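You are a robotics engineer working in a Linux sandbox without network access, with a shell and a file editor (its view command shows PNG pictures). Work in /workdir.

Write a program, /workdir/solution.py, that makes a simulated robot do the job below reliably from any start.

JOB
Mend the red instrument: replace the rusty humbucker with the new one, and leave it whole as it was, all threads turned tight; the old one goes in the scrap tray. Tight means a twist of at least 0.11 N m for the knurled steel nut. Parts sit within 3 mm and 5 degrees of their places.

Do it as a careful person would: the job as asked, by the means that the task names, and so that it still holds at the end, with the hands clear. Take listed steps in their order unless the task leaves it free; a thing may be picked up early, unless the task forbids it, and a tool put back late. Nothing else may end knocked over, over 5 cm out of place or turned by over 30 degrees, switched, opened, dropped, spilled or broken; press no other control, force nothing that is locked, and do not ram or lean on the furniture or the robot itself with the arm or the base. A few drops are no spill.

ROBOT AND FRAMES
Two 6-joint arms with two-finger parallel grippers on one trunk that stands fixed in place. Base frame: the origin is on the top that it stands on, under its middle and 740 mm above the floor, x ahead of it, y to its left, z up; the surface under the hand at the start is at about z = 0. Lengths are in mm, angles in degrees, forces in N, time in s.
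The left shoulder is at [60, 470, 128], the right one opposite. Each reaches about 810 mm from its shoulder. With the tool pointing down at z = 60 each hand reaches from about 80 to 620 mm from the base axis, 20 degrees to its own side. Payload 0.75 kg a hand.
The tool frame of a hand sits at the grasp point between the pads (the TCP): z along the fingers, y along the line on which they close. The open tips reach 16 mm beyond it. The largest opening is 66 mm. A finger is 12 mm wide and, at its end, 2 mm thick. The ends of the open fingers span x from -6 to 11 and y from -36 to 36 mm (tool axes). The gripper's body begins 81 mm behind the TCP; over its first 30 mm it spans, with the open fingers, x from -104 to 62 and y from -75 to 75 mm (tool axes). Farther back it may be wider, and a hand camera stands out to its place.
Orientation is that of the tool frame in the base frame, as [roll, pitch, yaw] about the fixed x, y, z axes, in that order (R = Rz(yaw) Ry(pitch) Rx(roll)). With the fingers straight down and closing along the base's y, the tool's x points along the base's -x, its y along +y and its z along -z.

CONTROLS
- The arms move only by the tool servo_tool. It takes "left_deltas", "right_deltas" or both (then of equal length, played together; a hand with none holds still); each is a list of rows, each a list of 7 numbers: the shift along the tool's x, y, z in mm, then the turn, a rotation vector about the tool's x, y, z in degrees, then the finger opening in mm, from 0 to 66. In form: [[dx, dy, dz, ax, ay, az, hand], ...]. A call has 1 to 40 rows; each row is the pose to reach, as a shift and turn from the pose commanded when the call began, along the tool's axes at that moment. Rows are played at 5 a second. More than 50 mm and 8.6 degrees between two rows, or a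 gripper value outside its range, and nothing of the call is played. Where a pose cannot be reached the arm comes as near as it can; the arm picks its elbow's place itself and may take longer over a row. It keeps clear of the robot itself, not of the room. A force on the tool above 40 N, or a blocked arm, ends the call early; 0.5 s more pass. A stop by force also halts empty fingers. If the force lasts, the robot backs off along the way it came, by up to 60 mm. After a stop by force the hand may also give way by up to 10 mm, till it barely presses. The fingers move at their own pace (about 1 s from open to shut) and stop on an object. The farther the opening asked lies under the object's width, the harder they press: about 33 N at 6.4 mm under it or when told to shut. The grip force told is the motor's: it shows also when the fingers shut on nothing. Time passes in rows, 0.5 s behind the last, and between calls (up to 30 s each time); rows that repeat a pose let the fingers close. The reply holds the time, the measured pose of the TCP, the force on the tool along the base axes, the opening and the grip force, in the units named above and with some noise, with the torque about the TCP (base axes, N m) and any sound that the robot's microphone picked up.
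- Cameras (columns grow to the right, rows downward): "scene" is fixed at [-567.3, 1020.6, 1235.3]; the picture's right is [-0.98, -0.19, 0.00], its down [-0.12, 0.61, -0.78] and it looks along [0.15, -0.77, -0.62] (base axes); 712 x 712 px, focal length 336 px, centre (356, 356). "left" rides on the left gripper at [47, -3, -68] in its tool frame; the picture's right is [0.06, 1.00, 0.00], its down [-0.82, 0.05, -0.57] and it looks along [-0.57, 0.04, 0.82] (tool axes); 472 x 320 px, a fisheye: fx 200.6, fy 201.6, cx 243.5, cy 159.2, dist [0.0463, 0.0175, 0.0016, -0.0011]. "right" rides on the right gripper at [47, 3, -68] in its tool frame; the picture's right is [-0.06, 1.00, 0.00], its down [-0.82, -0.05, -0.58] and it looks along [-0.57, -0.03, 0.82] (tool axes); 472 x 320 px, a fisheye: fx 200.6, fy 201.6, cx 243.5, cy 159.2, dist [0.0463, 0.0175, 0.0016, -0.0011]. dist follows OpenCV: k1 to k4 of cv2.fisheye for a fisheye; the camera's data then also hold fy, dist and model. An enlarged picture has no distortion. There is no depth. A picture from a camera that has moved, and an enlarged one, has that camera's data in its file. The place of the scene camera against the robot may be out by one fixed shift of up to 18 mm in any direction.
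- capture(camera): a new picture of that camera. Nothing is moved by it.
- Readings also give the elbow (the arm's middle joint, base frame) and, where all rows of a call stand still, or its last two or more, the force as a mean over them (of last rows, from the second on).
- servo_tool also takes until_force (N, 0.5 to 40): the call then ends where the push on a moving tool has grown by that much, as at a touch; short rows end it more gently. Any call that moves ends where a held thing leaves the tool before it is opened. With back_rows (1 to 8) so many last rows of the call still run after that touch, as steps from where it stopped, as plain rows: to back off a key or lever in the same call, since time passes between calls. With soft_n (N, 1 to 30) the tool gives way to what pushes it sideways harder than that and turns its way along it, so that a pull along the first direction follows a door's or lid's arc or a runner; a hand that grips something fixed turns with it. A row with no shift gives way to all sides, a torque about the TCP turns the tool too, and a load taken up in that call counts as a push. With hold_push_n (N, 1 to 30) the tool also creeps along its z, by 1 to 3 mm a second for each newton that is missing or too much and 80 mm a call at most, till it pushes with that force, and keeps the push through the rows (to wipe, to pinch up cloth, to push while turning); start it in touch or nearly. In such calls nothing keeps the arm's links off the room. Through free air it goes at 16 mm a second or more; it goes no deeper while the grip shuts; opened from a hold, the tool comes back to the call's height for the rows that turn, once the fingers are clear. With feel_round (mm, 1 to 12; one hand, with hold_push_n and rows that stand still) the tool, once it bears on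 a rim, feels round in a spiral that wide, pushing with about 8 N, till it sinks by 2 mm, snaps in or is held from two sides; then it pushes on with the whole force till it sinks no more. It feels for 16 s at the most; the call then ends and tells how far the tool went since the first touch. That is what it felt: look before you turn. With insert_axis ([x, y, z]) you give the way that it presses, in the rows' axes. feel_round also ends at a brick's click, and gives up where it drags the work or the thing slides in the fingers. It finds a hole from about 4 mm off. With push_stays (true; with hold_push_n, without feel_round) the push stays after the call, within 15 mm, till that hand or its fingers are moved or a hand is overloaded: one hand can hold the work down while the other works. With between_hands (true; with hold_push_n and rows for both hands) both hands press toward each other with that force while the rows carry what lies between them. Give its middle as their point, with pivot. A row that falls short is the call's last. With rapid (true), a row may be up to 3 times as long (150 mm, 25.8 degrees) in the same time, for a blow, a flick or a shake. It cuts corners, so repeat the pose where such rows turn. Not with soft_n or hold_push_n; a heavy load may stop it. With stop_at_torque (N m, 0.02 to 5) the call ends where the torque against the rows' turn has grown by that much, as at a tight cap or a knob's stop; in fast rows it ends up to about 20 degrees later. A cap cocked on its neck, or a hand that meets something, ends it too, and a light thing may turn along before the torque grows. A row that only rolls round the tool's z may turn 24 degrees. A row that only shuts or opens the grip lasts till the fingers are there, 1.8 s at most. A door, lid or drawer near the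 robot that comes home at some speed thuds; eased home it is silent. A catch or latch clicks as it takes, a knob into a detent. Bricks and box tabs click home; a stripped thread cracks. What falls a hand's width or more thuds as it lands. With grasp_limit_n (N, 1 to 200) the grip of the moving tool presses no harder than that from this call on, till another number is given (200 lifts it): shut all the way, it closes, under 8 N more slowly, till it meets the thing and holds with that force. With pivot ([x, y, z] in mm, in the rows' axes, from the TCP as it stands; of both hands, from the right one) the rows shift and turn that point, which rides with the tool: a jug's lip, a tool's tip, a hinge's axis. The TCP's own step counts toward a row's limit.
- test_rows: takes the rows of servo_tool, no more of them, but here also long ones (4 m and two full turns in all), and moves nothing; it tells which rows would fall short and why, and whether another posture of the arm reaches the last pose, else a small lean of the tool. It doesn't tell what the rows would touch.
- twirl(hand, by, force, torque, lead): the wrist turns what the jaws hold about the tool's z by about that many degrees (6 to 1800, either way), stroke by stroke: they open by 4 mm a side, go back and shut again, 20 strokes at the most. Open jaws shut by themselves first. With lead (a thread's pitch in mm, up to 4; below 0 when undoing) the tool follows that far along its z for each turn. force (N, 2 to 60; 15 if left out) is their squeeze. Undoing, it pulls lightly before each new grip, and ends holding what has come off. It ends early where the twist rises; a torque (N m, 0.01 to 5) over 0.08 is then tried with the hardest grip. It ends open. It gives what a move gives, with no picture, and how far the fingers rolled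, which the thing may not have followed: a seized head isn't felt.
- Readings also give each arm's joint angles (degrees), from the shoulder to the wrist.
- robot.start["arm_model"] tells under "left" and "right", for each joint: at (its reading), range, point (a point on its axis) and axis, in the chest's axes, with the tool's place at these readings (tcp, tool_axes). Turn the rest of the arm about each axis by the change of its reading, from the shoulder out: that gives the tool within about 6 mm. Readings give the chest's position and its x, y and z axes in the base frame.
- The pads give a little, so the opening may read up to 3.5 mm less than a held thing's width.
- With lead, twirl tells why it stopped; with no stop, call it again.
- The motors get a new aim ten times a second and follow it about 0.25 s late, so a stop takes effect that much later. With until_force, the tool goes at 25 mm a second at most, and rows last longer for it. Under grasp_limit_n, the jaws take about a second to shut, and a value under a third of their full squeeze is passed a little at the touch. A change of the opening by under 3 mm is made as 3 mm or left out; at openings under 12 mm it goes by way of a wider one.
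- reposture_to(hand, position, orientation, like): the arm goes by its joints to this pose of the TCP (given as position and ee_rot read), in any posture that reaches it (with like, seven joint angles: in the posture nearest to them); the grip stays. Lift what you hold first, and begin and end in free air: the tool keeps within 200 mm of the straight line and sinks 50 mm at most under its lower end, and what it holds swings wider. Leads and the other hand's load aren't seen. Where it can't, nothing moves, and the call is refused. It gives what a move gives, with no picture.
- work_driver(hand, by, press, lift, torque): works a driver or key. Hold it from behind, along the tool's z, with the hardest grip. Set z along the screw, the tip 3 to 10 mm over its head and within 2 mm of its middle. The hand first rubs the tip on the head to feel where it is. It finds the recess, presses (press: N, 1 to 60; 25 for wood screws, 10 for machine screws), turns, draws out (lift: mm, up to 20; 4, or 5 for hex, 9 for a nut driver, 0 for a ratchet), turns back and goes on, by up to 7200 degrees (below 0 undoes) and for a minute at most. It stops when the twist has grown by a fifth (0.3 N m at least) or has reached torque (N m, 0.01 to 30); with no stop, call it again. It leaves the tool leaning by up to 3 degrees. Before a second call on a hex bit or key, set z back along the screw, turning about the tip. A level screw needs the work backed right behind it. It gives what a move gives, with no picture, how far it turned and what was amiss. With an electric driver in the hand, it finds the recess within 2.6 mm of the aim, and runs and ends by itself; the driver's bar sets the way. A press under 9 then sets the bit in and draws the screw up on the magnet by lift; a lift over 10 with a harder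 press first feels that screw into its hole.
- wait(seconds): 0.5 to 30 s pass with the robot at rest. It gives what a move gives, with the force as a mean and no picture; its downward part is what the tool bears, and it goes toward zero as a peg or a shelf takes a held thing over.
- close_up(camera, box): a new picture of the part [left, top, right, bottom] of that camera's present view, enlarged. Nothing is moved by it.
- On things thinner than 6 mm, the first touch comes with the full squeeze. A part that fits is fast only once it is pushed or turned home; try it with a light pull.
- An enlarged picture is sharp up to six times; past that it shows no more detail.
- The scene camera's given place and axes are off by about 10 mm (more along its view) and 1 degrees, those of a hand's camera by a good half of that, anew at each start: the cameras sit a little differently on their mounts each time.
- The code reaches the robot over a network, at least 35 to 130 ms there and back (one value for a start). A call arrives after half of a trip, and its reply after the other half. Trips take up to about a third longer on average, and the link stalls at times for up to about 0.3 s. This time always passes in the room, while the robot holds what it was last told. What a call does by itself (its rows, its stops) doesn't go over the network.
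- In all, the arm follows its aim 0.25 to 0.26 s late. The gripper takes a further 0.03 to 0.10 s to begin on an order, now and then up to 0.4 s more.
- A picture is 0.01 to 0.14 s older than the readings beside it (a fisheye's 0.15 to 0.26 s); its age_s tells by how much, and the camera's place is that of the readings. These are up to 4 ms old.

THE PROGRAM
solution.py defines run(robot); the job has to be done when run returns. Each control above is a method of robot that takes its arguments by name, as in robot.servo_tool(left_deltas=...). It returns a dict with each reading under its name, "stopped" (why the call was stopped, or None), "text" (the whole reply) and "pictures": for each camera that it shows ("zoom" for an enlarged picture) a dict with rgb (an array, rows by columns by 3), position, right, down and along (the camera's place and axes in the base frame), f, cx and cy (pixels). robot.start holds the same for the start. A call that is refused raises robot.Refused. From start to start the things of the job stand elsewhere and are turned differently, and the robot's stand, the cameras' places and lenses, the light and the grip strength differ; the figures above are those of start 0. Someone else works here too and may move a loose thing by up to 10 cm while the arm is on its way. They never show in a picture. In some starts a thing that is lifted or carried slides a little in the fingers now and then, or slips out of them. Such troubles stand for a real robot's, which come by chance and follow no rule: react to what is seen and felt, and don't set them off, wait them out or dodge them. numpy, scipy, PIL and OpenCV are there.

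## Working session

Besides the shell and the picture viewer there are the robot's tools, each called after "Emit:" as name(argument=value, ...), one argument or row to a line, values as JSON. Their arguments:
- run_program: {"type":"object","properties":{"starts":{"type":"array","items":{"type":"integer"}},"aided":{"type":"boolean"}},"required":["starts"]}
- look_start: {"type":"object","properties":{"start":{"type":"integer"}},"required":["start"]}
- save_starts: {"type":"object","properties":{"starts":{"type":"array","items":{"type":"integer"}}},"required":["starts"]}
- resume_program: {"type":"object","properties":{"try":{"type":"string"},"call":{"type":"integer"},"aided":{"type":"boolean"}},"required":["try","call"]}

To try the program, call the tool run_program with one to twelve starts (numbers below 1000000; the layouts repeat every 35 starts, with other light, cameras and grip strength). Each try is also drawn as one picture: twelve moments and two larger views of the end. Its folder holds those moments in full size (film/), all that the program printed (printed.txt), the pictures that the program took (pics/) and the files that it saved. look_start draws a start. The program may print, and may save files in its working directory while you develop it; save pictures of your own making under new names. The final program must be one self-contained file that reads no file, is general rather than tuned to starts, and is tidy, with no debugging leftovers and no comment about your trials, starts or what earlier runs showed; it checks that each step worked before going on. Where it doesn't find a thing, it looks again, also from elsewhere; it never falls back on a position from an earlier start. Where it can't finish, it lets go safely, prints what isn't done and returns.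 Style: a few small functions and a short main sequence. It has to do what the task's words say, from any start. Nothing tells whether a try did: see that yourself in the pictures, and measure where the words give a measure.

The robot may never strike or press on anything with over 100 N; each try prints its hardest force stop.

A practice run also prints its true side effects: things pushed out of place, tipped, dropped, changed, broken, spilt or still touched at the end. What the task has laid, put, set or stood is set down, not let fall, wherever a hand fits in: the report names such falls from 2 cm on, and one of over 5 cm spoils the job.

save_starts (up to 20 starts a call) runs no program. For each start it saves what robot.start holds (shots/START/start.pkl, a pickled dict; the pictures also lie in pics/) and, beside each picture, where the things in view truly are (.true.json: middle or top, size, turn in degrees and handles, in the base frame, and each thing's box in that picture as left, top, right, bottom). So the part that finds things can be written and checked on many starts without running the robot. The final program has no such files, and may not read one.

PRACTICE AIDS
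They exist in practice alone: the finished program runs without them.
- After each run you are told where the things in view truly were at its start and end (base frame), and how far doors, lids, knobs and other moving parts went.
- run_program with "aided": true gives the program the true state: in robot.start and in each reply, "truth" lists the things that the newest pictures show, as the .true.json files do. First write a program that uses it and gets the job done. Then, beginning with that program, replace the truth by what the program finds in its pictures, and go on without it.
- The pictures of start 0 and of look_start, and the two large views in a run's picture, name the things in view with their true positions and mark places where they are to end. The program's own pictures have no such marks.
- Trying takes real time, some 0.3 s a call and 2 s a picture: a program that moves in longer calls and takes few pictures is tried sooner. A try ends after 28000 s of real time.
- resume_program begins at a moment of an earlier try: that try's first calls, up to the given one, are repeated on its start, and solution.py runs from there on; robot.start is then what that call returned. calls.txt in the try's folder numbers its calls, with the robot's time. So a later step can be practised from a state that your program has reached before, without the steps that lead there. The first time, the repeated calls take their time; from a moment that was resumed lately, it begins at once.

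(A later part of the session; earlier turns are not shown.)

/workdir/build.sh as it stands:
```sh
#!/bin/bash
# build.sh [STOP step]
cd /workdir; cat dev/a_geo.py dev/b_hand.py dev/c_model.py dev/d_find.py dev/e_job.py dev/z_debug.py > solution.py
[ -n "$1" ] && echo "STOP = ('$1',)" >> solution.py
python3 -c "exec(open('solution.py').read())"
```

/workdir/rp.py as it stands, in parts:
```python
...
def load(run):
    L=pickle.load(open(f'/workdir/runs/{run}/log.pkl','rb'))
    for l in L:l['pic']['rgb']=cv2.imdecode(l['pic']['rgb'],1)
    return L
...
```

Emit:
run_program(
  starts=[200,201,202,203,204,205,206,207,208,209,210,211],
  aided=false,
)

```text
start 200: the program ran to its end; ended at 1615 s after 1296 calls; force stops 0; side effects: none; picture: runs/085_start200/film.png
truly, at the start (base frame, mm): new humbucker middle [277.0, -338.0, 14.0], turned -149.0 degrees; scratch plate middle [349.0, 17.0, 58.0], turned -90.0 degrees; knurled steel nut middle [277.0, 65.0, 56.0], turned -90.0 degrees; knurled steel nut middle [270.0, 15.0, 56.0], turned -90.0 degrees; knurled steel nut middle [266.0, -33.0, 56.0], turned -90.0 degrees; dome knob middle [277.0, 65.0, 71.0], turned -90.0 degrees; dome knob middle [270.0, 15.0, 71.0], turned -90.0 degrees; rusty humbucker middle [366.0, -13.0, 50.0], turned -90.0 degrees; scrap tray top [400.0, -414.0, 4.0], turned -89.0 degrees; scrap tray middle [400.0, -414.0, 15.0], turned -89.0 degrees; leaflet middle [600.0, -157.0, 133.0], turned -90.0 degrees; bass tuner middle [202.0, 325.0, 28.0], turned -92.0 degrees
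truly, at the end (base frame, mm): new humbucker middle [366.0, -13.0, 50.0], turned -90.0 degrees; scratch plate middle [350.0, 16.0, 58.0], turned -90.0 degrees; knurled steel nut middle [277.0, 65.0, 56.0], turned -6.0 degrees; knurled steel nut middle [270.0, 15.0, 56.0], turned 49.0 degrees; knurled steel nut middle [266.0, -33.0, 56.0], turned -94.0 degrees; dome knob middle [277.0, 65.0, 71.0], turned -91.0 degrees; dome knob middle [270.0, 15.0, 71.0], turned -87.0 degrees; rusty humbucker middle [388.0, -420.0, 18.0], turned -180.0 degrees; scrap tray top [401.0, -414.0, 4.0], turned -89.0 degrees; bass tuner middle [202.0, 325.0, 28.0], turned -92.0 degrees; scrap tray middle [401.0, -414.0, 15.0], turned -89.0 degrees; bass tuner middle [204.0, 440.0, 28.0], turned -88.0 degrees; leaflet middle [600.0, -157.0, 133.0], turned -90.0 degrees; bass neck middle [415.0, 566.0, 13.0], turned -90.0 degrees; bass tuner middle [201.0, 555.0, 28.0], turned -94.0 degrees; folded teal t-shirt middle [324.0, -648.0, 31.0], turned -89.0 degrees
The humbucker is replaced and the instrument is whole again.

start 201: the program ran to its end; ended at 1537 s after 1256 calls; force stops 0; side effects: none; picture: runs/085_start201/film.png
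truly, at the start (base frame, mm): new humbucker middle [131.0, -137.0, 14.0], turned -168.0 degrees; scratch plate middle [349.0, 17.0, 58.0], turned -90.0 degrees; knurled steel nut middle [266.0, -33.0, 56.0], turned -90.0 degrees; dome knob middle [277.0, 65.0, 71.0], turned -90.0 degrees; dome knob middle [270.0, 15.0, 71.0], turned -90.0 degrees; rusty humbucker middle [366.0, -13.0, 50.0], turned -90.0 degrees; scrap tray top [399.0, -354.0, 4.0], turned -57.0 degrees; scrap tray middle [399.0, -354.0, 15.0], turned -57.0 degrees; folded teal t-shirt middle [324.0, -648.0, 31.0], turned -89.0 degrees; folded teal t-shirt middle [327.0, -644.0, 10.0], turned -91.0 degrees; leaflet middle [619.0, -129.0, 133.0], turned -93.0 degrees; bass tuner middle [202.0, 325.0, 28.0], turned -92.0 degrees
truly, at the end (base frame, mm): new humbucker middle [366.0, -13.0, 50.0], turned 90.0 degrees; scratch plate middle [349.0, 17.0, 58.0], turned -91.0 degrees; knurled steel nut middle [277.0, 65.0, 56.0], turned -93.0 degrees; knurled steel nut middle [270.0, 15.0, 56.0], turned -115.0 degrees; knurled steel nut middle [266.0, -33.0, 56.0], turned -92.0 degrees; dome knob middle [277.0, 65.0, 71.0], turned -90.0 degrees; dome knob middle [270.0, 15.0, 71.0], turned -89.0 degrees; rusty humbucker middle [384.0, -365.0, 18.0], turned -149.0 degrees; scrap tray top [399.0, -354.0, 4.0], turned -57.0 degrees; bass tuner middle [202.0, 325.0, 28.0], turned -92.0 degrees; scrap tray middle [399.0, -354.0, 15.0], turned -57.0 degrees; bass tuner middle [204.0, 440.0, 28.0], turned -88.0 degrees; leaflet middle [619.0, -129.0, 133.0], turned -93.0 degrees; bass neck middle [415.0, 566.0, 13.0], turned -90.0 degrees; bass tuner middle [201.0, 555.0, 28.0], turned -94.0 degrees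; folded teal t-shirt middle [324.0, -648.0, 31.0], turned -89.0 degrees
The humbucker is replaced and the instrument is whole again.

start 202: the program ran to its end; ended at 1503 s after 1330 calls; force stops 0; side effects: none; picture: runs/085_start202/film.png
truly, at the start (base frame, mm): new humbucker middle [191.0, 10.0, 14.0], turned -4.0 degrees; scratch plate middle [349.0, 17.0, 58.0], turned -90.0 degrees; knurled steel nut middle [277.0, 65.0, 56.0], turned -90.0 degrees; knurled steel nut middle [270.0, 15.0, 56.0], turned -90.0 degrees; knurled steel nut middle [266.0, -33.0, 56.0], turned -90.0 degrees; dome knob middle [277.0, 65.0, 71.0], turned -90.0 degrees; dome knob middle [270.0, 15.0, 71.0], turned -90.0 degrees; rusty humbucker middle [366.0, -13.0, 50.0], turned -90.0 degrees; scrap tray top [204.0, -309.0, 4.0], turned 125.0 degrees; scrap tray middle [204.0, -309.0, 15.0], turned 125.0 degrees; bass tuner middle [202.0, 325.0, 28.0], turned -92.0 degrees; leaflet middle [605.0, -102.0, 133.0], turned -87.0 degrees; bass tuner middle [204.0, 440.0, 28.0], turned -88.0 degrees
truly, at the end (base frame, mm): new humbucker middle [366.0, -13.0, 50.0], turned -90.0 degrees; scratch plate middle [350.0, 16.0, 58.0], turned -90.0 degrees; knurled steel nut middle [277.0, 65.0, 56.0], turned -92.0 degrees; knurled steel nut middle [270.0, 15.0, 56.0], turned -79.0 degrees; knurled steel nut middle [266.0, -33.0, 56.0], turned -92.0 degrees; dome knob middle [277.0, 65.0, 71.0], turned -95.0 degrees; dome knob middle [270.0, 15.0, 71.0], turned -90.0 degrees; rusty humbucker middle [198.0, -314.0, 18.0], turned -145.0 degrees; scrap tray top [204.0, -309.0, 4.0], turned 125.0 degrees; scrap tray middle [204.0, -309.0, 15.0],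 turned 125.0 degrees; bass tuner middle [202.0, 325.0, 28.0], turned -92.0 degrees; bass tuner middle [204.0, 440.0, 28.0], turned -88.0 degrees; bass neck middle [415.0, 566.0, 13.0], turned -90.0 degrees; leaflet middle [605.0, -102.0, 133.0], turned -87.0 degrees; bass tuner middle [201.0, 555.0, 28.0], turned -94.0 degrees; folded teal t-shirt middle [324.0, -648.0, 31.0], turned -89.0 degrees
The humbucker is replaced and the instrument is whole again.

start 203: the program ran to its end; ended at 1499 s after 1312 calls; force stops 0; side effects: none; picture: runs/085_start203/film.png
truly, at the start (base frame, mm): new humbucker middle [94.0, -134.0, 14.0], turned 3.0 degrees; scratch plate middle [349.0, 17.0, 58.0], turned -90.0 degrees; knurled steel nut middle [277.0, 65.0, 56.0], turned -90.0 degrees; knurled steel nut middle [266.0, -33.0, 56.0], turned -90.0 degrees; dome knob middle [277.0, 65.0, 71.0], turned -90.0 degrees; dome knob middle [270.0, 15.0, 71.0], turned -90.0 degrees; rusty humbucker middle [366.0, -13.0, 50.0], turned -90.0 degrees; scrap tray top [297.0, -423.0, 4.0], turned -90.0 degrees; leaflet middle [627.0, -78.0, 133.0], turned -91.0 degrees; scrap tray middle [297.0, -423.0, 15.0], turned -90.0 degrees; bass tuner middle [202.0, 325.0, 28.0], turned -92.0 degrees
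truly, at the end (base frame, mm): new humbucker middle [366.0, -13.0, 50.0], turned -90.0 degrees; scratch plate middle [350.0, 16.0, 58.0], turned -90.0 degrees; knurled steel nut middle [277.0, 65.0, 56.0], turned -104.0 degrees; knurled steel nut middle [270.0, 15.0, 56.0], turned -34.0 degrees; knurled steel nut middle [266.0, -33.0, 56.0], turned -71.0 degrees; dome knob middle [277.0, 65.0, 71.0], turned -91.0 degrees; dome knob middle [270.0, 15.0, 71.0], turned -94.0 degrees; rusty humbucker middle [284.0, -425.0, 18.0], turned 180.0 degrees; scrap tray top [297.0, -423.0, 4.0], turned -90.0 degrees; bass tuner middle [202.0, 325.0, 28.0], turned -92.0 degrees; scrap tray middle [297.0, -423.0, 15.0], turned -90.0 degrees; bass tuner middle [204.0, 440.0, 28.0], turned -88.0 degrees; bass neck middle [415.0, 566.0, 13.0], turned -90.0 degrees; bass tuner middle [201.0, 555.0, 28.0], turned -94.0 degrees; leaflet middle [627.0, -78.0, 133.0], turned -91.0 degrees; folded teal t-shirt middle [324.0, -648.0, 31.0], turned -89.0 degrees
The humbucker is replaced and the instrument is whole again.

start 204: the program ran to its end; ended at 1613 s after 1272 calls; force stops 0; side effects: none; picture: runs/085_start204/film.png
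truly, at the start (base frame, mm): new humbucker middle [157.0, -212.0, 14.0], turned -102.0 degrees; scratch plate middle [349.0, 17.0, 58.0], turned -90.0 degrees; knurled steel nut middle [266.0, -33.0, 56.0], turned -90.0 degrees; dome knob middle [277.0, 65.0, 71.0], turned -90.0 degrees; dome knob middle [270.0, 15.0, 71.0], turned -90.0 degrees; rusty humbucker middle [366.0, -13.0, 50.0], turned -90.0 degrees; scrap tray top [371.0, -356.0, 4.0], turned -75.0 degrees; scrap tray middle [371.0, -356.0, 15.0], turned -75.0 degrees; bass tuner middle [202.0, 325.0, 28.0], turned -92.0 degrees; leaflet middle [611.0, -205.0, 133.0], turned -86.0 degrees
truly, at the end (base frame, mm): new humbucker middle [366.0, -13.0, 50.0], turned -90.0 degrees; scratch plate middle [349.0, 16.0, 58.0], turned -90.0 degrees; knurled steel nut middle [277.0, 65.0, 56.0], turned -82.0 degrees; knurled steel nut middle [270.0, 15.0, 56.0], turned -92.0 degrees; knurled steel nut middle [266.0, -33.0, 56.0], turned -93.0 degrees; dome knob middle [277.0, 65.0, 71.0], turned -95.0 degrees; dome knob middle [270.0, 15.0, 71.0], turned -90.0 degrees; rusty humbucker middle [358.0, -363.0, 18.0], turned -165.0 degrees; scrap tray top [371.0, -356.0, 4.0], turned -75.0 degrees; scrap tray middle [371.0, -356.0, 15.0], turned -75.0 degrees; bass tuner middle [202.0, 325.0, 28.0], turned -92.0 degrees; bass tuner middle [204.0, 440.0, 28.0], turned -88.0 degrees; leaflet middle [611.0, -205.0, 133.0], turned -86.0 degrees; bass neck middle [415.0, 566.0, 13.0], turned -90.0 degrees; bass tuner middle [201.0, 555.0, 28.0], turned -94.0 degrees; folded teal t-shirt middle [324.0, -648.0, 31.0], turned -89.0 degrees
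The humbucker is replaced and the instrument is whole again.

start 205: the program ran to its end; ended at 1467 s after 1190 calls; force stops 0; side effects: none; picture: runs/085_start205/film.png
truly, at the start (base frame, mm): new humbucker middle [202.0, -308.0, 14.0], turned 12.0 degrees; scratch plate middle [349.0, 17.0, 58.0], turned -90.0 degrees; knurled steel nut middle [277.0, 65.0, 56.0], turned -90.0 degrees; knurled steel nut middle [270.0, 15.0, 56.0], turned -90.0 degrees; knurled steel nut middle [266.0, -33.0, 56.0], turned -90.0 degrees; dome knob middle [277.0, 65.0, 71.0], turned -90.0 degrees; dome knob middle [270.0, 15.0, 71.0], turned -90.0 degrees; rusty humbucker middle [366.0, -13.0, 50.0], turned -90.0 degrees; scrap tray top [408.0, -399.0, 4.0], turned -91.0 degrees; scrap tray middle [408.0, -399.0, 15.0], turned -91.0 degrees; leaflet middle [601.0, -166.0, 133.0], turned -88.0 degrees; bass tuner middle [202.0, 325.0, 28.0], turned -92.0 degrees
truly, at the end (base frame, mm): new humbucker middle [366.0, -13.0, 50.0], turned 90.0 degrees; scratch plate middle [350.0, 16.0, 58.0], turned -90.0 degrees; knurled steel nut middle [277.0, 65.0, 56.0], turned -124.0 degrees; knurled steel nut middle [270.0, 15.0, 56.0], turned -108.0 degrees; knurled steel nut middle [266.0, -33.0, 56.0], turned -107.0 degrees; dome knob middle [277.0, 65.0, 71.0], turned -90.0 degrees; dome knob middle [270.0, 15.0, 71.0], turned -89.0 degrees; rusty humbucker middle [393.0, -405.0, 18.0], turned 178.0 degrees; scrap tray top [408.0, -399.0, 4.0], turned -91.0 degrees; bass tuner middle [202.0, 325.0, 28.0], turned -92.0 degrees; scrap tray middle [408.0, -399.0, 15.0], turned -91.0 degrees; bass tuner middle [204.0, 440.0, 28.0], turned -88.0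 degrees; leaflet middle [601.0, -166.0, 133.0], turned -88.0 degrees; bass neck middle [415.0, 566.0, 13.0], turned -90.0 degrees; bass tuner middle [201.0, 555.0, 28.0], turned -94.0 degrees; folded teal t-shirt middle [324.0, -648.0, 31.0], turned -89.0 degrees
The humbucker is replaced and the instrument is whole again.

start 206: the program ran to its end; ended at 1687 s after 1459 calls; force stops 0; side effects: none; picture: runs/085_start206/film.png
truly, at the start (base frame, mm): new humbucker middle [137.0, -188.0, 14.0], turned 26.0 degrees; scratch plate middle [349.0, -33.0, 58.0], turned -90.0 degrees; knurled steel nut middle [266.0, -83.0, 56.0], turned -90.0 degrees; rusty humbucker middle [366.0, -63.0, 50.0], turned -90.0 degrees; scrap tray top [287.0, -438.0, 4.0], turned 53.0 degrees; bass neck middle [415.0, 516.0, 13.0], turned -90.0 degrees; scrap tray middle [287.0, -438.0, 15.0], turned 53.0 degrees; bass tuner middle [201.0, 505.0, 28.0], turned -94.0 degrees; bass tuner middle [204.0, 390.0, 28.0], turned -88.0 degrees; folded teal t-shirt middle [324.0, -698.0, 31.0], turned -89.0 degrees; bass tuner middle [204.0, 620.0, 28.0], turned -87.0 degrees; leaflet middle [605.0, 707.0, 133.0], turned -90.0 degrees; bass tuner middle [202.0, 275.0, 28.0], turned -92.0 degrees; folded teal t-shirt middle [327.0, -694.0, 10.0], turned -91.0 degrees; leaflet middle [608.0, -117.0, 133.0], turned -85.0 degrees
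truly, at the end (base frame, mm): new humbucker middle [367.0, -63.0, 50.0], turned 90.0 degrees; scratch plate middle [350.0, -34.0, 58.0], turned -90.0 degrees; knurled steel nut middle [277.0, 15.0, 56.0], turned -82.0 degrees; knurled steel nut middle [270.0, -35.0, 56.0], turned -68.0 degrees; knurled steel nut middle [266.0, -83.0, 56.0], turned 25.0 degrees; dome knob middle [277.0, 15.0, 71.0], turned -95.0 degrees; dome knob middle [270.0, -35.0, 71.0], turned -25.0 degrees; rusty humbucker middle [282.0, -429.0, 18.0], turned 144.0 degrees; scrap tray top [287.0, -438.0, 4.0], turned 53.0 degrees; bass tuner middle [202.0, 275.0, 28.0], turned -92.0 degrees; scrap tray middle [287.0, -438.0, 15.0], turned 53.0 degrees; bass tuner middle [204.0, 390.0, 28.0], turned -88.0 degrees; bass neck middle [415.0, 516.0, 13.0], turned -90.0 degrees; bass tuner middle [201.0, 505.0, 28.0], turned -94.0 degrees; leaflet middle [608.0, -117.0, 133.0], turned -85.0 degrees; bass tuner middle [204.0, 620.0, 28.0], turned -87.0 degrees
Trying again: the knob is not where it was
Trying again: the left hand fell short of its goal
Trying again: the left hand fell short of its goal
Trying again: the knob is upside down
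Trying again: the knob slipped out of the fingers
The humbucker is replaced and the instrument is whole again.

start 207: the program ran to its end; ended at 1538 s after 1218 calls; force stops 0; side effects: none; picture: runs/085_start207/film.png
truly, at the start (base frame, mm): new humbucker middle [168.0, -298.0, 14.0], turned -105.0 degrees; scratch plate middle [349.0, 17.0, 58.0], turned -90.0 degrees; knurled steel nut middle [277.0, 65.0, 56.0], turned -90.0 degrees; knurled steel nut middle [270.0, 15.0, 56.0], turned -90.0 degrees; knurled steel nut middle [266.0, -33.0, 56.0], turned -90.0 degrees; dome knob middle [277.0, 65.0, 71.0], turned -90.0 degrees; dome knob middle [270.0, 15.0, 71.0], turned -90.0 degrees; rusty humbucker middle [366.0, -13.0, 50.0], turned -90.0 degrees; scrap tray top [412.0, -388.0, 4.0], turned -86.0 degrees; scrap tray middle [412.0, -388.0, 15.0], turned -86.0 degrees; leaflet middle [597.0, -81.0, 133.0], turned -89.0 degrees; bass tuner middle [202.0, 325.0, 28.0], turned -92.0 degrees; folded teal t-shirt middle [324.0, -648.0, 31.0], turned -89.0 degrees; folded teal t-shirt middle [327.0, -644.0, 10.0], turned -91.0 degrees
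truly, at the end (base frame, mm): new humbucker middle [366.0, -12.0, 50.0], turned -90.0 degrees; scratch plate middle [350.0, 17.0, 58.0], turned -90.0 degrees; knurled steel nut middle [277.0, 65.0, 56.0], turned -107.0 degrees; knurled steel nut middle [270.0, 15.0, 56.0], turned -159.0 degrees; knurled steel nut middle [266.0, -33.0, 56.0], turned -111.0 degrees; dome knob middle [277.0, 65.0, 71.0], turned -89.0 degrees; dome knob middle [270.0, 15.0, 71.0], turned -89.0 degrees; rusty humbucker middle [399.0, -388.0, 18.0], turned -176.0 degrees; scrap tray top [412.0, -388.0, 4.0], turned -86.0 degrees; bass tuner middle [202.0, 325.0, 28.0], turned -92.0 degrees; scrap tray middle [412.0, -388.0, 15.0], turned -86.0 degrees; bass tuner middle [204.0, 440.0, 28.0], turned -88.0 degrees; bass neck middle [415.0, 566.0, 13.0], turned -90.0 degrees; leaflet middle [597.0, -81.0, 133.0], turned -89.0 degrees; bass tuner middle [201.0, 555.0, 28.0], turned -94.0 degrees; folded teal t-shirt middle [324.0, -648.0, 31.0], turned -89.0 degrees
Trying again: the scratch plate slipped out of the fingers
Trying again: the new humbucker is not where it was
The humbucker is replaced and the instrument is whole again.

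start 208: the program ran to its end; ended at 1704 s after 1327 calls; force stops 0; side effects: none; picture: runs/085_start208/film.png
truly, at the start (base frame, mm): new humbucker middle [181.0, -46.0, 14.0], turned -38.0 degrees; scratch plate middle [349.0, 17.0, 58.0], turned -90.0 degrees; knurled steel nut middle [277.0, 65.0, 56.0], turned -90.0 degrees; knurled steel nut middle [270.0, 15.0, 56.0], turned -90.0 degrees; knurled steel nut middle [266.0, -33.0, 56.0], turned -90.0 degrees; dome knob middle [277.0, 65.0, 71.0], turned -90.0 degrees; dome knob middle [270.0, 15.0, 71.0], turned -90.0 degrees; rusty humbucker middle [366.0, -13.0, 50.0], turned -90.0 degrees; scrap tray top [275.0, -337.0, 4.0], turned -103.0 degrees; scrap tray middle [275.0, -337.0, 15.0], turned -103.0 degrees; leaflet middle [603.0, -131.0, 133.0], turned -89.0 degrees; bass tuner middle [202.0, 325.0, 28.0], turned -92.0 degrees
truly, at the end (base frame, mm): new humbucker middle [366.0, -13.0, 50.0], turned -90.0 degrees; scratch plate middle [349.0, 16.0, 58.0], turned -90.0 degrees; knurled steel nut middle [277.0, 65.0, 56.0], turned -97.0 degrees; knurled steel nut middle [270.0, 15.0, 56.0], turned -104.0 degrees; knurled steel nut middle [266.0, -33.0, 56.0], turned -111.0 degrees; dome knob middle [277.0, 65.0, 71.0], turned -89.0 degrees; dome knob middle [270.0, 15.0, 71.0], turned -88.0 degrees; rusty humbucker middle [263.0, -338.0, 18.0], turned 166.0 degrees; scrap tray top [276.0, -337.0, 4.0], turned -103.0 degrees; scrap tray middle [276.0, -337.0, 15.0], turned -103.0 degrees; bass tuner middle [202.0, 325.0, 28.0], turned -92.0 degrees; bass tuner middle [204.0, 440.0, 28.0], turned -88.0 degrees; leaflet middle [603.0, -131.0, 133.0], turned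 -89.0 degrees; bass neck middle [415.0, 566.0, 13.0], turned -90.0 degrees; bass tuner middle [201.0, 555.0, 28.0], turned -94.0 degrees; folded teal t-shirt middle [324.0, -648.0, 31.0], turned -89.0 degrees
The humbucker is replaced and the instrument is whole again.

start 209: the program ran to its end; ended at 1586 s after 1237 calls; force stops 0; side effects: none; picture: runs/085_start209/film.png
truly, at the start (base frame, mm): new humbucker middle [227.0, -301.0, 14.0], turned 134.0 degrees; scratch plate middle [349.0, 17.0, 58.0], turned -90.0 degrees; knurled steel nut middle [277.0, 65.0, 56.0], turned -90.0 degrees; knurled steel nut middle [266.0, -33.0, 56.0], turned -90.0 degrees; dome knob middle [277.0, 65.0, 71.0], turned -90.0 degrees; dome knob middle [270.0, 15.0, 71.0], turned -90.0 degrees; rusty humbucker middle [366.0, -13.0, 50.0], turned -90.0 degrees; scrap tray top [410.0, -328.0, 4.0], turned -97.0 degrees; scrap tray middle [410.0, -328.0, 15.0], turned -97.0 degrees; leaflet middle [616.0, -139.0, 133.0], turned -87.0 degrees; bass tuner middle [202.0, 325.0, 28.0], turned -92.0 degrees
truly, at the end (base frame, mm): new humbucker middle [366.0, -13.0, 50.0], turned 90.0 degrees; scratch plate middle [350.0, 16.0, 58.0], turned -90.0 degrees; knurled steel nut middle [277.0, 65.0, 56.0], turned -95.0 degrees; knurled steel nut middle [270.0, 15.0, 56.0], turned -83.0 degrees; knurled steel nut middle [266.0, -33.0, 56.0], turned -110.0 degrees; dome knob middle [277.0, 65.0, 71.0], turned -70.0 degrees; dome knob middle [270.0, 15.0, 71.0], turned -89.0 degrees; rusty humbucker middle [397.0, -328.0, 18.0], turned 172.0 degrees; scrap tray top [410.0, -328.0, 4.0], turned -97.0 degrees; scrap tray middle [410.0, -328.0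, 15.0], turned -97.0 degrees; bass tuner middle [202.0, 325.0, 28.0], turned -92.0 degrees; bass tuner middle [204.0, 440.0, 28.0], turned -88.0 degrees; leaflet middle [616.0, -139.0, 133.0], turned -87.0 degrees; bass neck middle [415.0, 566.0, 13.0], turned -90.0 degrees; bass tuner middle [201.0, 555.0, 28.0], turned -94.0 degrees; folded teal t-shirt middle [324.0, -648.0, 31.0], turned -89.0 degrees
Trying again: the knob is not where it was
The humbucker is replaced and the instrument is whole again.

start 210: the program ran to its end; ended at 1567 s after 1233 calls; force stops 0; side effects: none; picture: runs/085_start210/film.png
truly, at the start (base frame, mm): new humbucker middle [169.0, -265.0, 14.0], turned 145.0 degrees; scratch plate middle [349.0, 17.0, 58.0], turned -90.0 degrees; knurled steel nut middle [277.0, 65.0, 56.0], turned -90.0 degrees; knurled steel nut middle [270.0, 15.0, 56.0], turned -90.0 degrees; knurled steel nut middle [266.0, -33.0, 56.0], turned -90.0 degrees; dome knob middle [277.0, 65.0, 71.0], turned -90.0 degrees; dome knob middle [270.0, 15.0, 71.0], turned -90.0 degrees; rusty humbucker middle [366.0, -13.0, 50.0], turned -90.0 degrees; scrap tray top [319.0, -349.0, 4.0], turned -81.0 degrees; scrap tray middle [319.0, -349.0, 15.0], turned -81.0 degrees; leaflet middle [616.0, -102.0, 133.0], turned -93.0 degrees; bass tuner middle [202.0, 325.0, 28.0], turned -92.0 degrees
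truly, at the end (base frame, mm): new humbucker middle [366.0, -13.0, 50.0], turned 90.0 degrees; scratch plate middle [349.0, 16.0, 58.0], turned -90.0 degrees; knurled steel nut middle [277.0, 65.0, 56.0], turned -121.0 degrees; knurled steel nut middle [270.0, 15.0, 56.0], turned 67.0 degrees; knurled steel nut middle [266.0, -33.0, 56.0], turned -108.0 degrees; dome knob middle [277.0, 65.0, 71.0], turned -92.0 degrees; dome knob middle [270.0, 15.0, 71.0], turned -90.0 degrees; rusty humbucker middle [312.0, -350.0, 18.0], turned -170.0 degrees; scrap tray top [319.0, -349.0, 4.0], turned -81.0 degrees; scrap tray middle [319.0, -349.0, 15.0], turned -81.0 degrees; bass tuner middle [202.0, 325.0, 28.0], turned -92.0 degrees; bass tuner middle [204.0, 440.0, 28.0], turned -88.0 degrees; bass neck middle [415.0, 566.0, 13.0], turned -90.0 degrees; leaflet middle [616.0, -102.0, 133.0], turned -93.0 degrees; bass tuner middle [201.0, 555.0, 28.0], turned -94.0 degrees; folded teal t-shirt middle [324.0, -648.0, 31.0], turned -89.0 degrees
The humbucker is replaced and the instrument is whole again.

start 211: the program ran to its end; ended at 1656 s after 1323 calls; force stops 0; side effects: none; picture: runs/085_start211/film.png
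truly, at the start (base frame, mm): new humbucker middle [253.0, -275.0, 14.0], turned 87.0 degrees; scratch plate middle [349.0, 17.0, 58.0], turned -90.0 degrees; knurled steel nut middle [277.0, 65.0, 56.0], turned -90.0 degrees; knurled steel nut middle [270.0, 15.0, 56.0], turned -90.0 degrees; knurled steel nut middle [266.0, -33.0, 56.0], turned -90.0 degrees; dome knob middle [277.0, 65.0, 71.0], turned -90.0 degrees; dome knob middle [270.0, 15.0, 71.0], turned -90.0 degrees; rusty humbucker middle [366.0, -13.0, 50.0], turned -90.0 degrees; scrap tray top [519.0, -424.0, 4.0], turned -85.0 degrees; bass neck middle [415.0, 566.0, 13.0], turned -90.0 degrees; bass tuner middle [204.0, 440.0, 28.0], turned -88.0 degrees; bass tuner middle [201.0, 555.0, 28.0], turned -94.0 degrees; bass tuner middle [202.0, 325.0, 28.0], turned -92.0 degrees; scrap tray middle [519.0, -424.0, 15.0], turned -85.0 degrees; bass tuner middle [204.0, 670.0, 28.0], turned -87.0 degrees; leaflet middle [623.0, -112.0, 133.0], turned -92.0 degrees
truly, at the end (base frame, mm): new humbucker middle [366.0, -13.0, 50.0], turned 90.0 degrees; scratch plate middle [350.0, 16.0, 58.0], turned -90.0 degrees; knurled steel nut middle [277.0, 65.0, 56.0], turned -62.0 degrees; knurled steel nut middle [270.0, 15.0, 56.0], turned -102.0 degrees; knurled steel nut middle [266.0, -33.0, 56.0], turned -146.0 degrees; dome knob middle [277.0, 65.0, 71.0], turned -87.0 degrees; dome knob middle [270.0, 15.0, 71.0], turned -88.0 degrees; rusty humbucker middle [505.0, -428.0, 18.0], turned -175.0 degrees; scrap tray top [519.0, -424.0, 4.0], turned -85.0 degrees; bass tuner middle [202.0, 325.0, 28.0], turned -92.0 degrees; bass tuner middle [204.0, 440.0, 28.0], turned -88.0 degrees; scrap tray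 middle [519.0, -424.0, 15.0], turned -85.0 degrees; bass neck middle [415.0, 566.0, 13.0], turned -90.0 degrees; leaflet middle [623.0, -112.0, 133.0], turned -92.0 degrees; bass tuner middle [201.0, 555.0, 28.0], turned -94.0 degrees; folded teal t-shirt middle [324.0, -648.0, 31.0], turned -89.0 degrees
The humbucker is replaced and the instrument is whole again.
```

```bash
cd /workdir && cp solution.py solution_085.py; ls runs/085_start201 runs/085_start201/film; cat runs/085_start201/printed.txt | head
```

```text
runs/085_start201:
calls.txt
film
film.png
pics
printed.txt
solution.py

runs/085_start201/film:
00_0s.png
01_45s.png
02_91s.png
03_145s.png
04_229s.png
05_357s.png
06_552s.png
07_683s.png
08_843s.png
09_1040s.png
10_1280s.png
11_1537s.png
The humbucker is replaced and the instrument is whole again.
```

View /workdir/runs/085_start201/film.png

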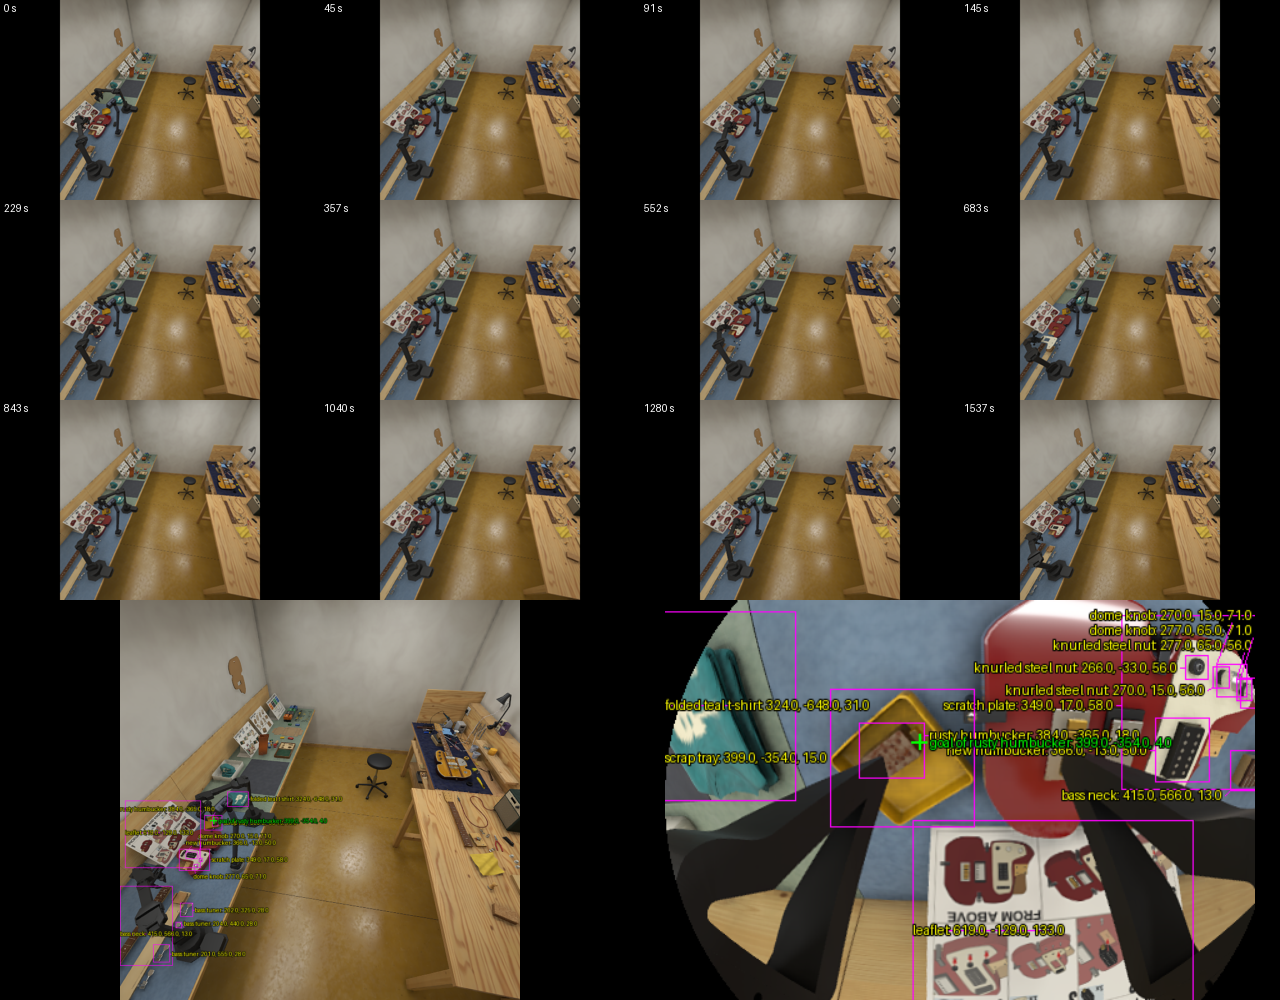

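```bash
cd /workdir; cat mont.py; ls runs/085_start201/pics | wc -l; ls runs/085_start201/pics | head -5; python3 - <<'E'
import pickle
L=pickle.load(open('runs/084_start181/log.pkl','rb'))
print([(i,l['tag']) for i,l in enumerate(L) if any(f['name'] in('new_model','rusty_model') for f in l['fits'])])
E
```

```text
import pickle,cv2,numpy as np,sys
# mont.py RUN_startN id id ...  (suffix e = draw edges)
L=pickle.load(open(f'runs/{sys.argv[1]}/log.pkl','rb'))
out=[]
for a in sys.argv[2:]:
    e=L[int(a)]; im=cv2.imdecode(e['pic']['rgb'],1)[...,::-1].copy()
    im=cv2.resize(im,(400,400)); cv2.putText(im,a,(5,20),0,.7,(0,255,255),2); out.append(im)
while len(out)%3: out.append(0*out[0])
cv2.imwrite('m.png',np.vstack([np.hstack(out[k:k+3]) for k in range(0,len(out),3)]))
446
000_left.json
000_left.png
000_right.json
000_right.png
000_scene.json
[(16, 'supplies'), (17, 'supplies'), (82, 'scrap'), (85, 'scrap'), (86, 'scrap'), (88, 'scrap'), (91, 'new'), (92, 'new'), (93, 'new'), (94, 'new'), (95, 'new'), (96, 'new'), (97, 'new'), (98, 'new'), (101, 'new'), (104, 'new'), (107, 'new'), (108, 'new'), (109, 'new'), (110, 'new'), (113, 'new')]
```

```bash
cd /workdir && rm -f m.png && python3 mont.py 084_start181 85 88 92 95 98 113
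```

```text
(no output)
```

View /workdir/m.png

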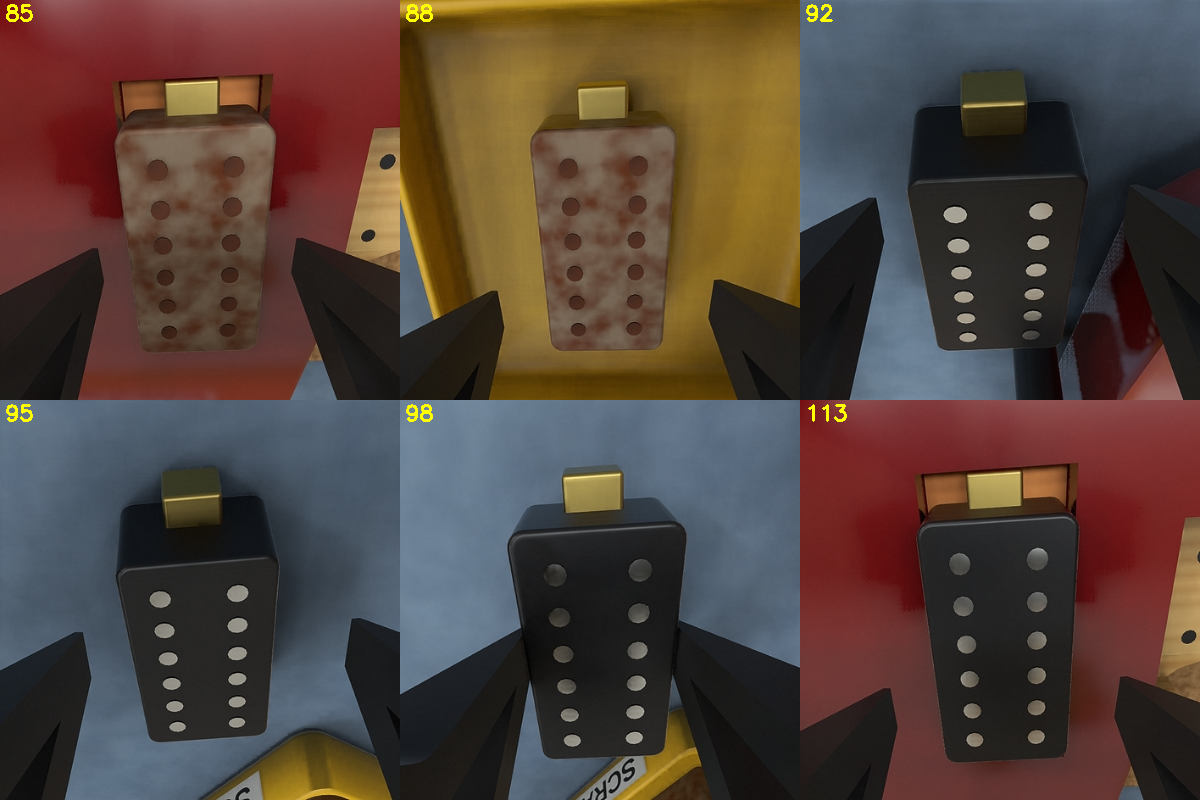

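```bash
cd /workdir && python3 - <<'E'
import pickle,cv2,numpy as np
L=pickle.load(open('runs/084_start185/log.pkl','rb'))
ids=[i for i,l in enumerate(L) if l['tag']=='new' and any(f['name'] in('new_model',) for f in l['fits'])]
print(ids)
out=[]
for i in (ids[-1], ids[-6], ids[0]):
    out.append(cv2.resize(cv2.imdecode(L[i]['pic']['rgb'],1)[...,::-1].copy(),(400,400)))
cv2.imwrite('m.png',np.hstack(out))
E
ls pics shots | head -30; grep -l . runs/00*/printed.txt | head -20
```

```text
[103, 104, 107, 108, 109, 110, 111, 112, 115, 118, 121, 122, 123, 124, 127]
pics:

shots:
0
1
10
11
12
13
14
15
159
16
17
18
19
2
20
21
22
23
24
25
26
27
28
29
3
30
31
runs/004_start1/printed.txt
runs/005_start3/printed.txt
runs/006_start3/printed.txt
runs/007_start3/printed.txt
runs/008_start3/printed.txt
runs/009_start14/printed.txt
runs/009_start3/printed.txt
```

View /workdir/m.png

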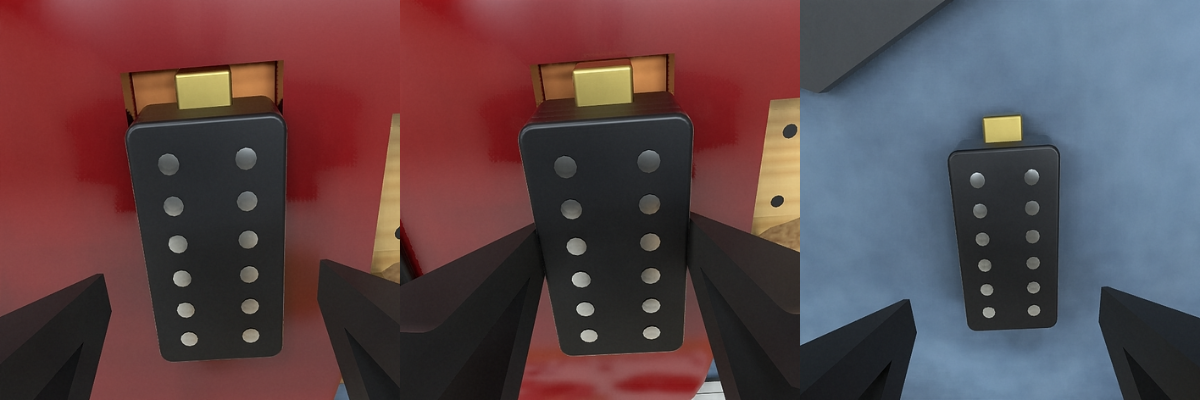

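```bash
cd /workdir && ./build.sh
```

```text
(no output)
```

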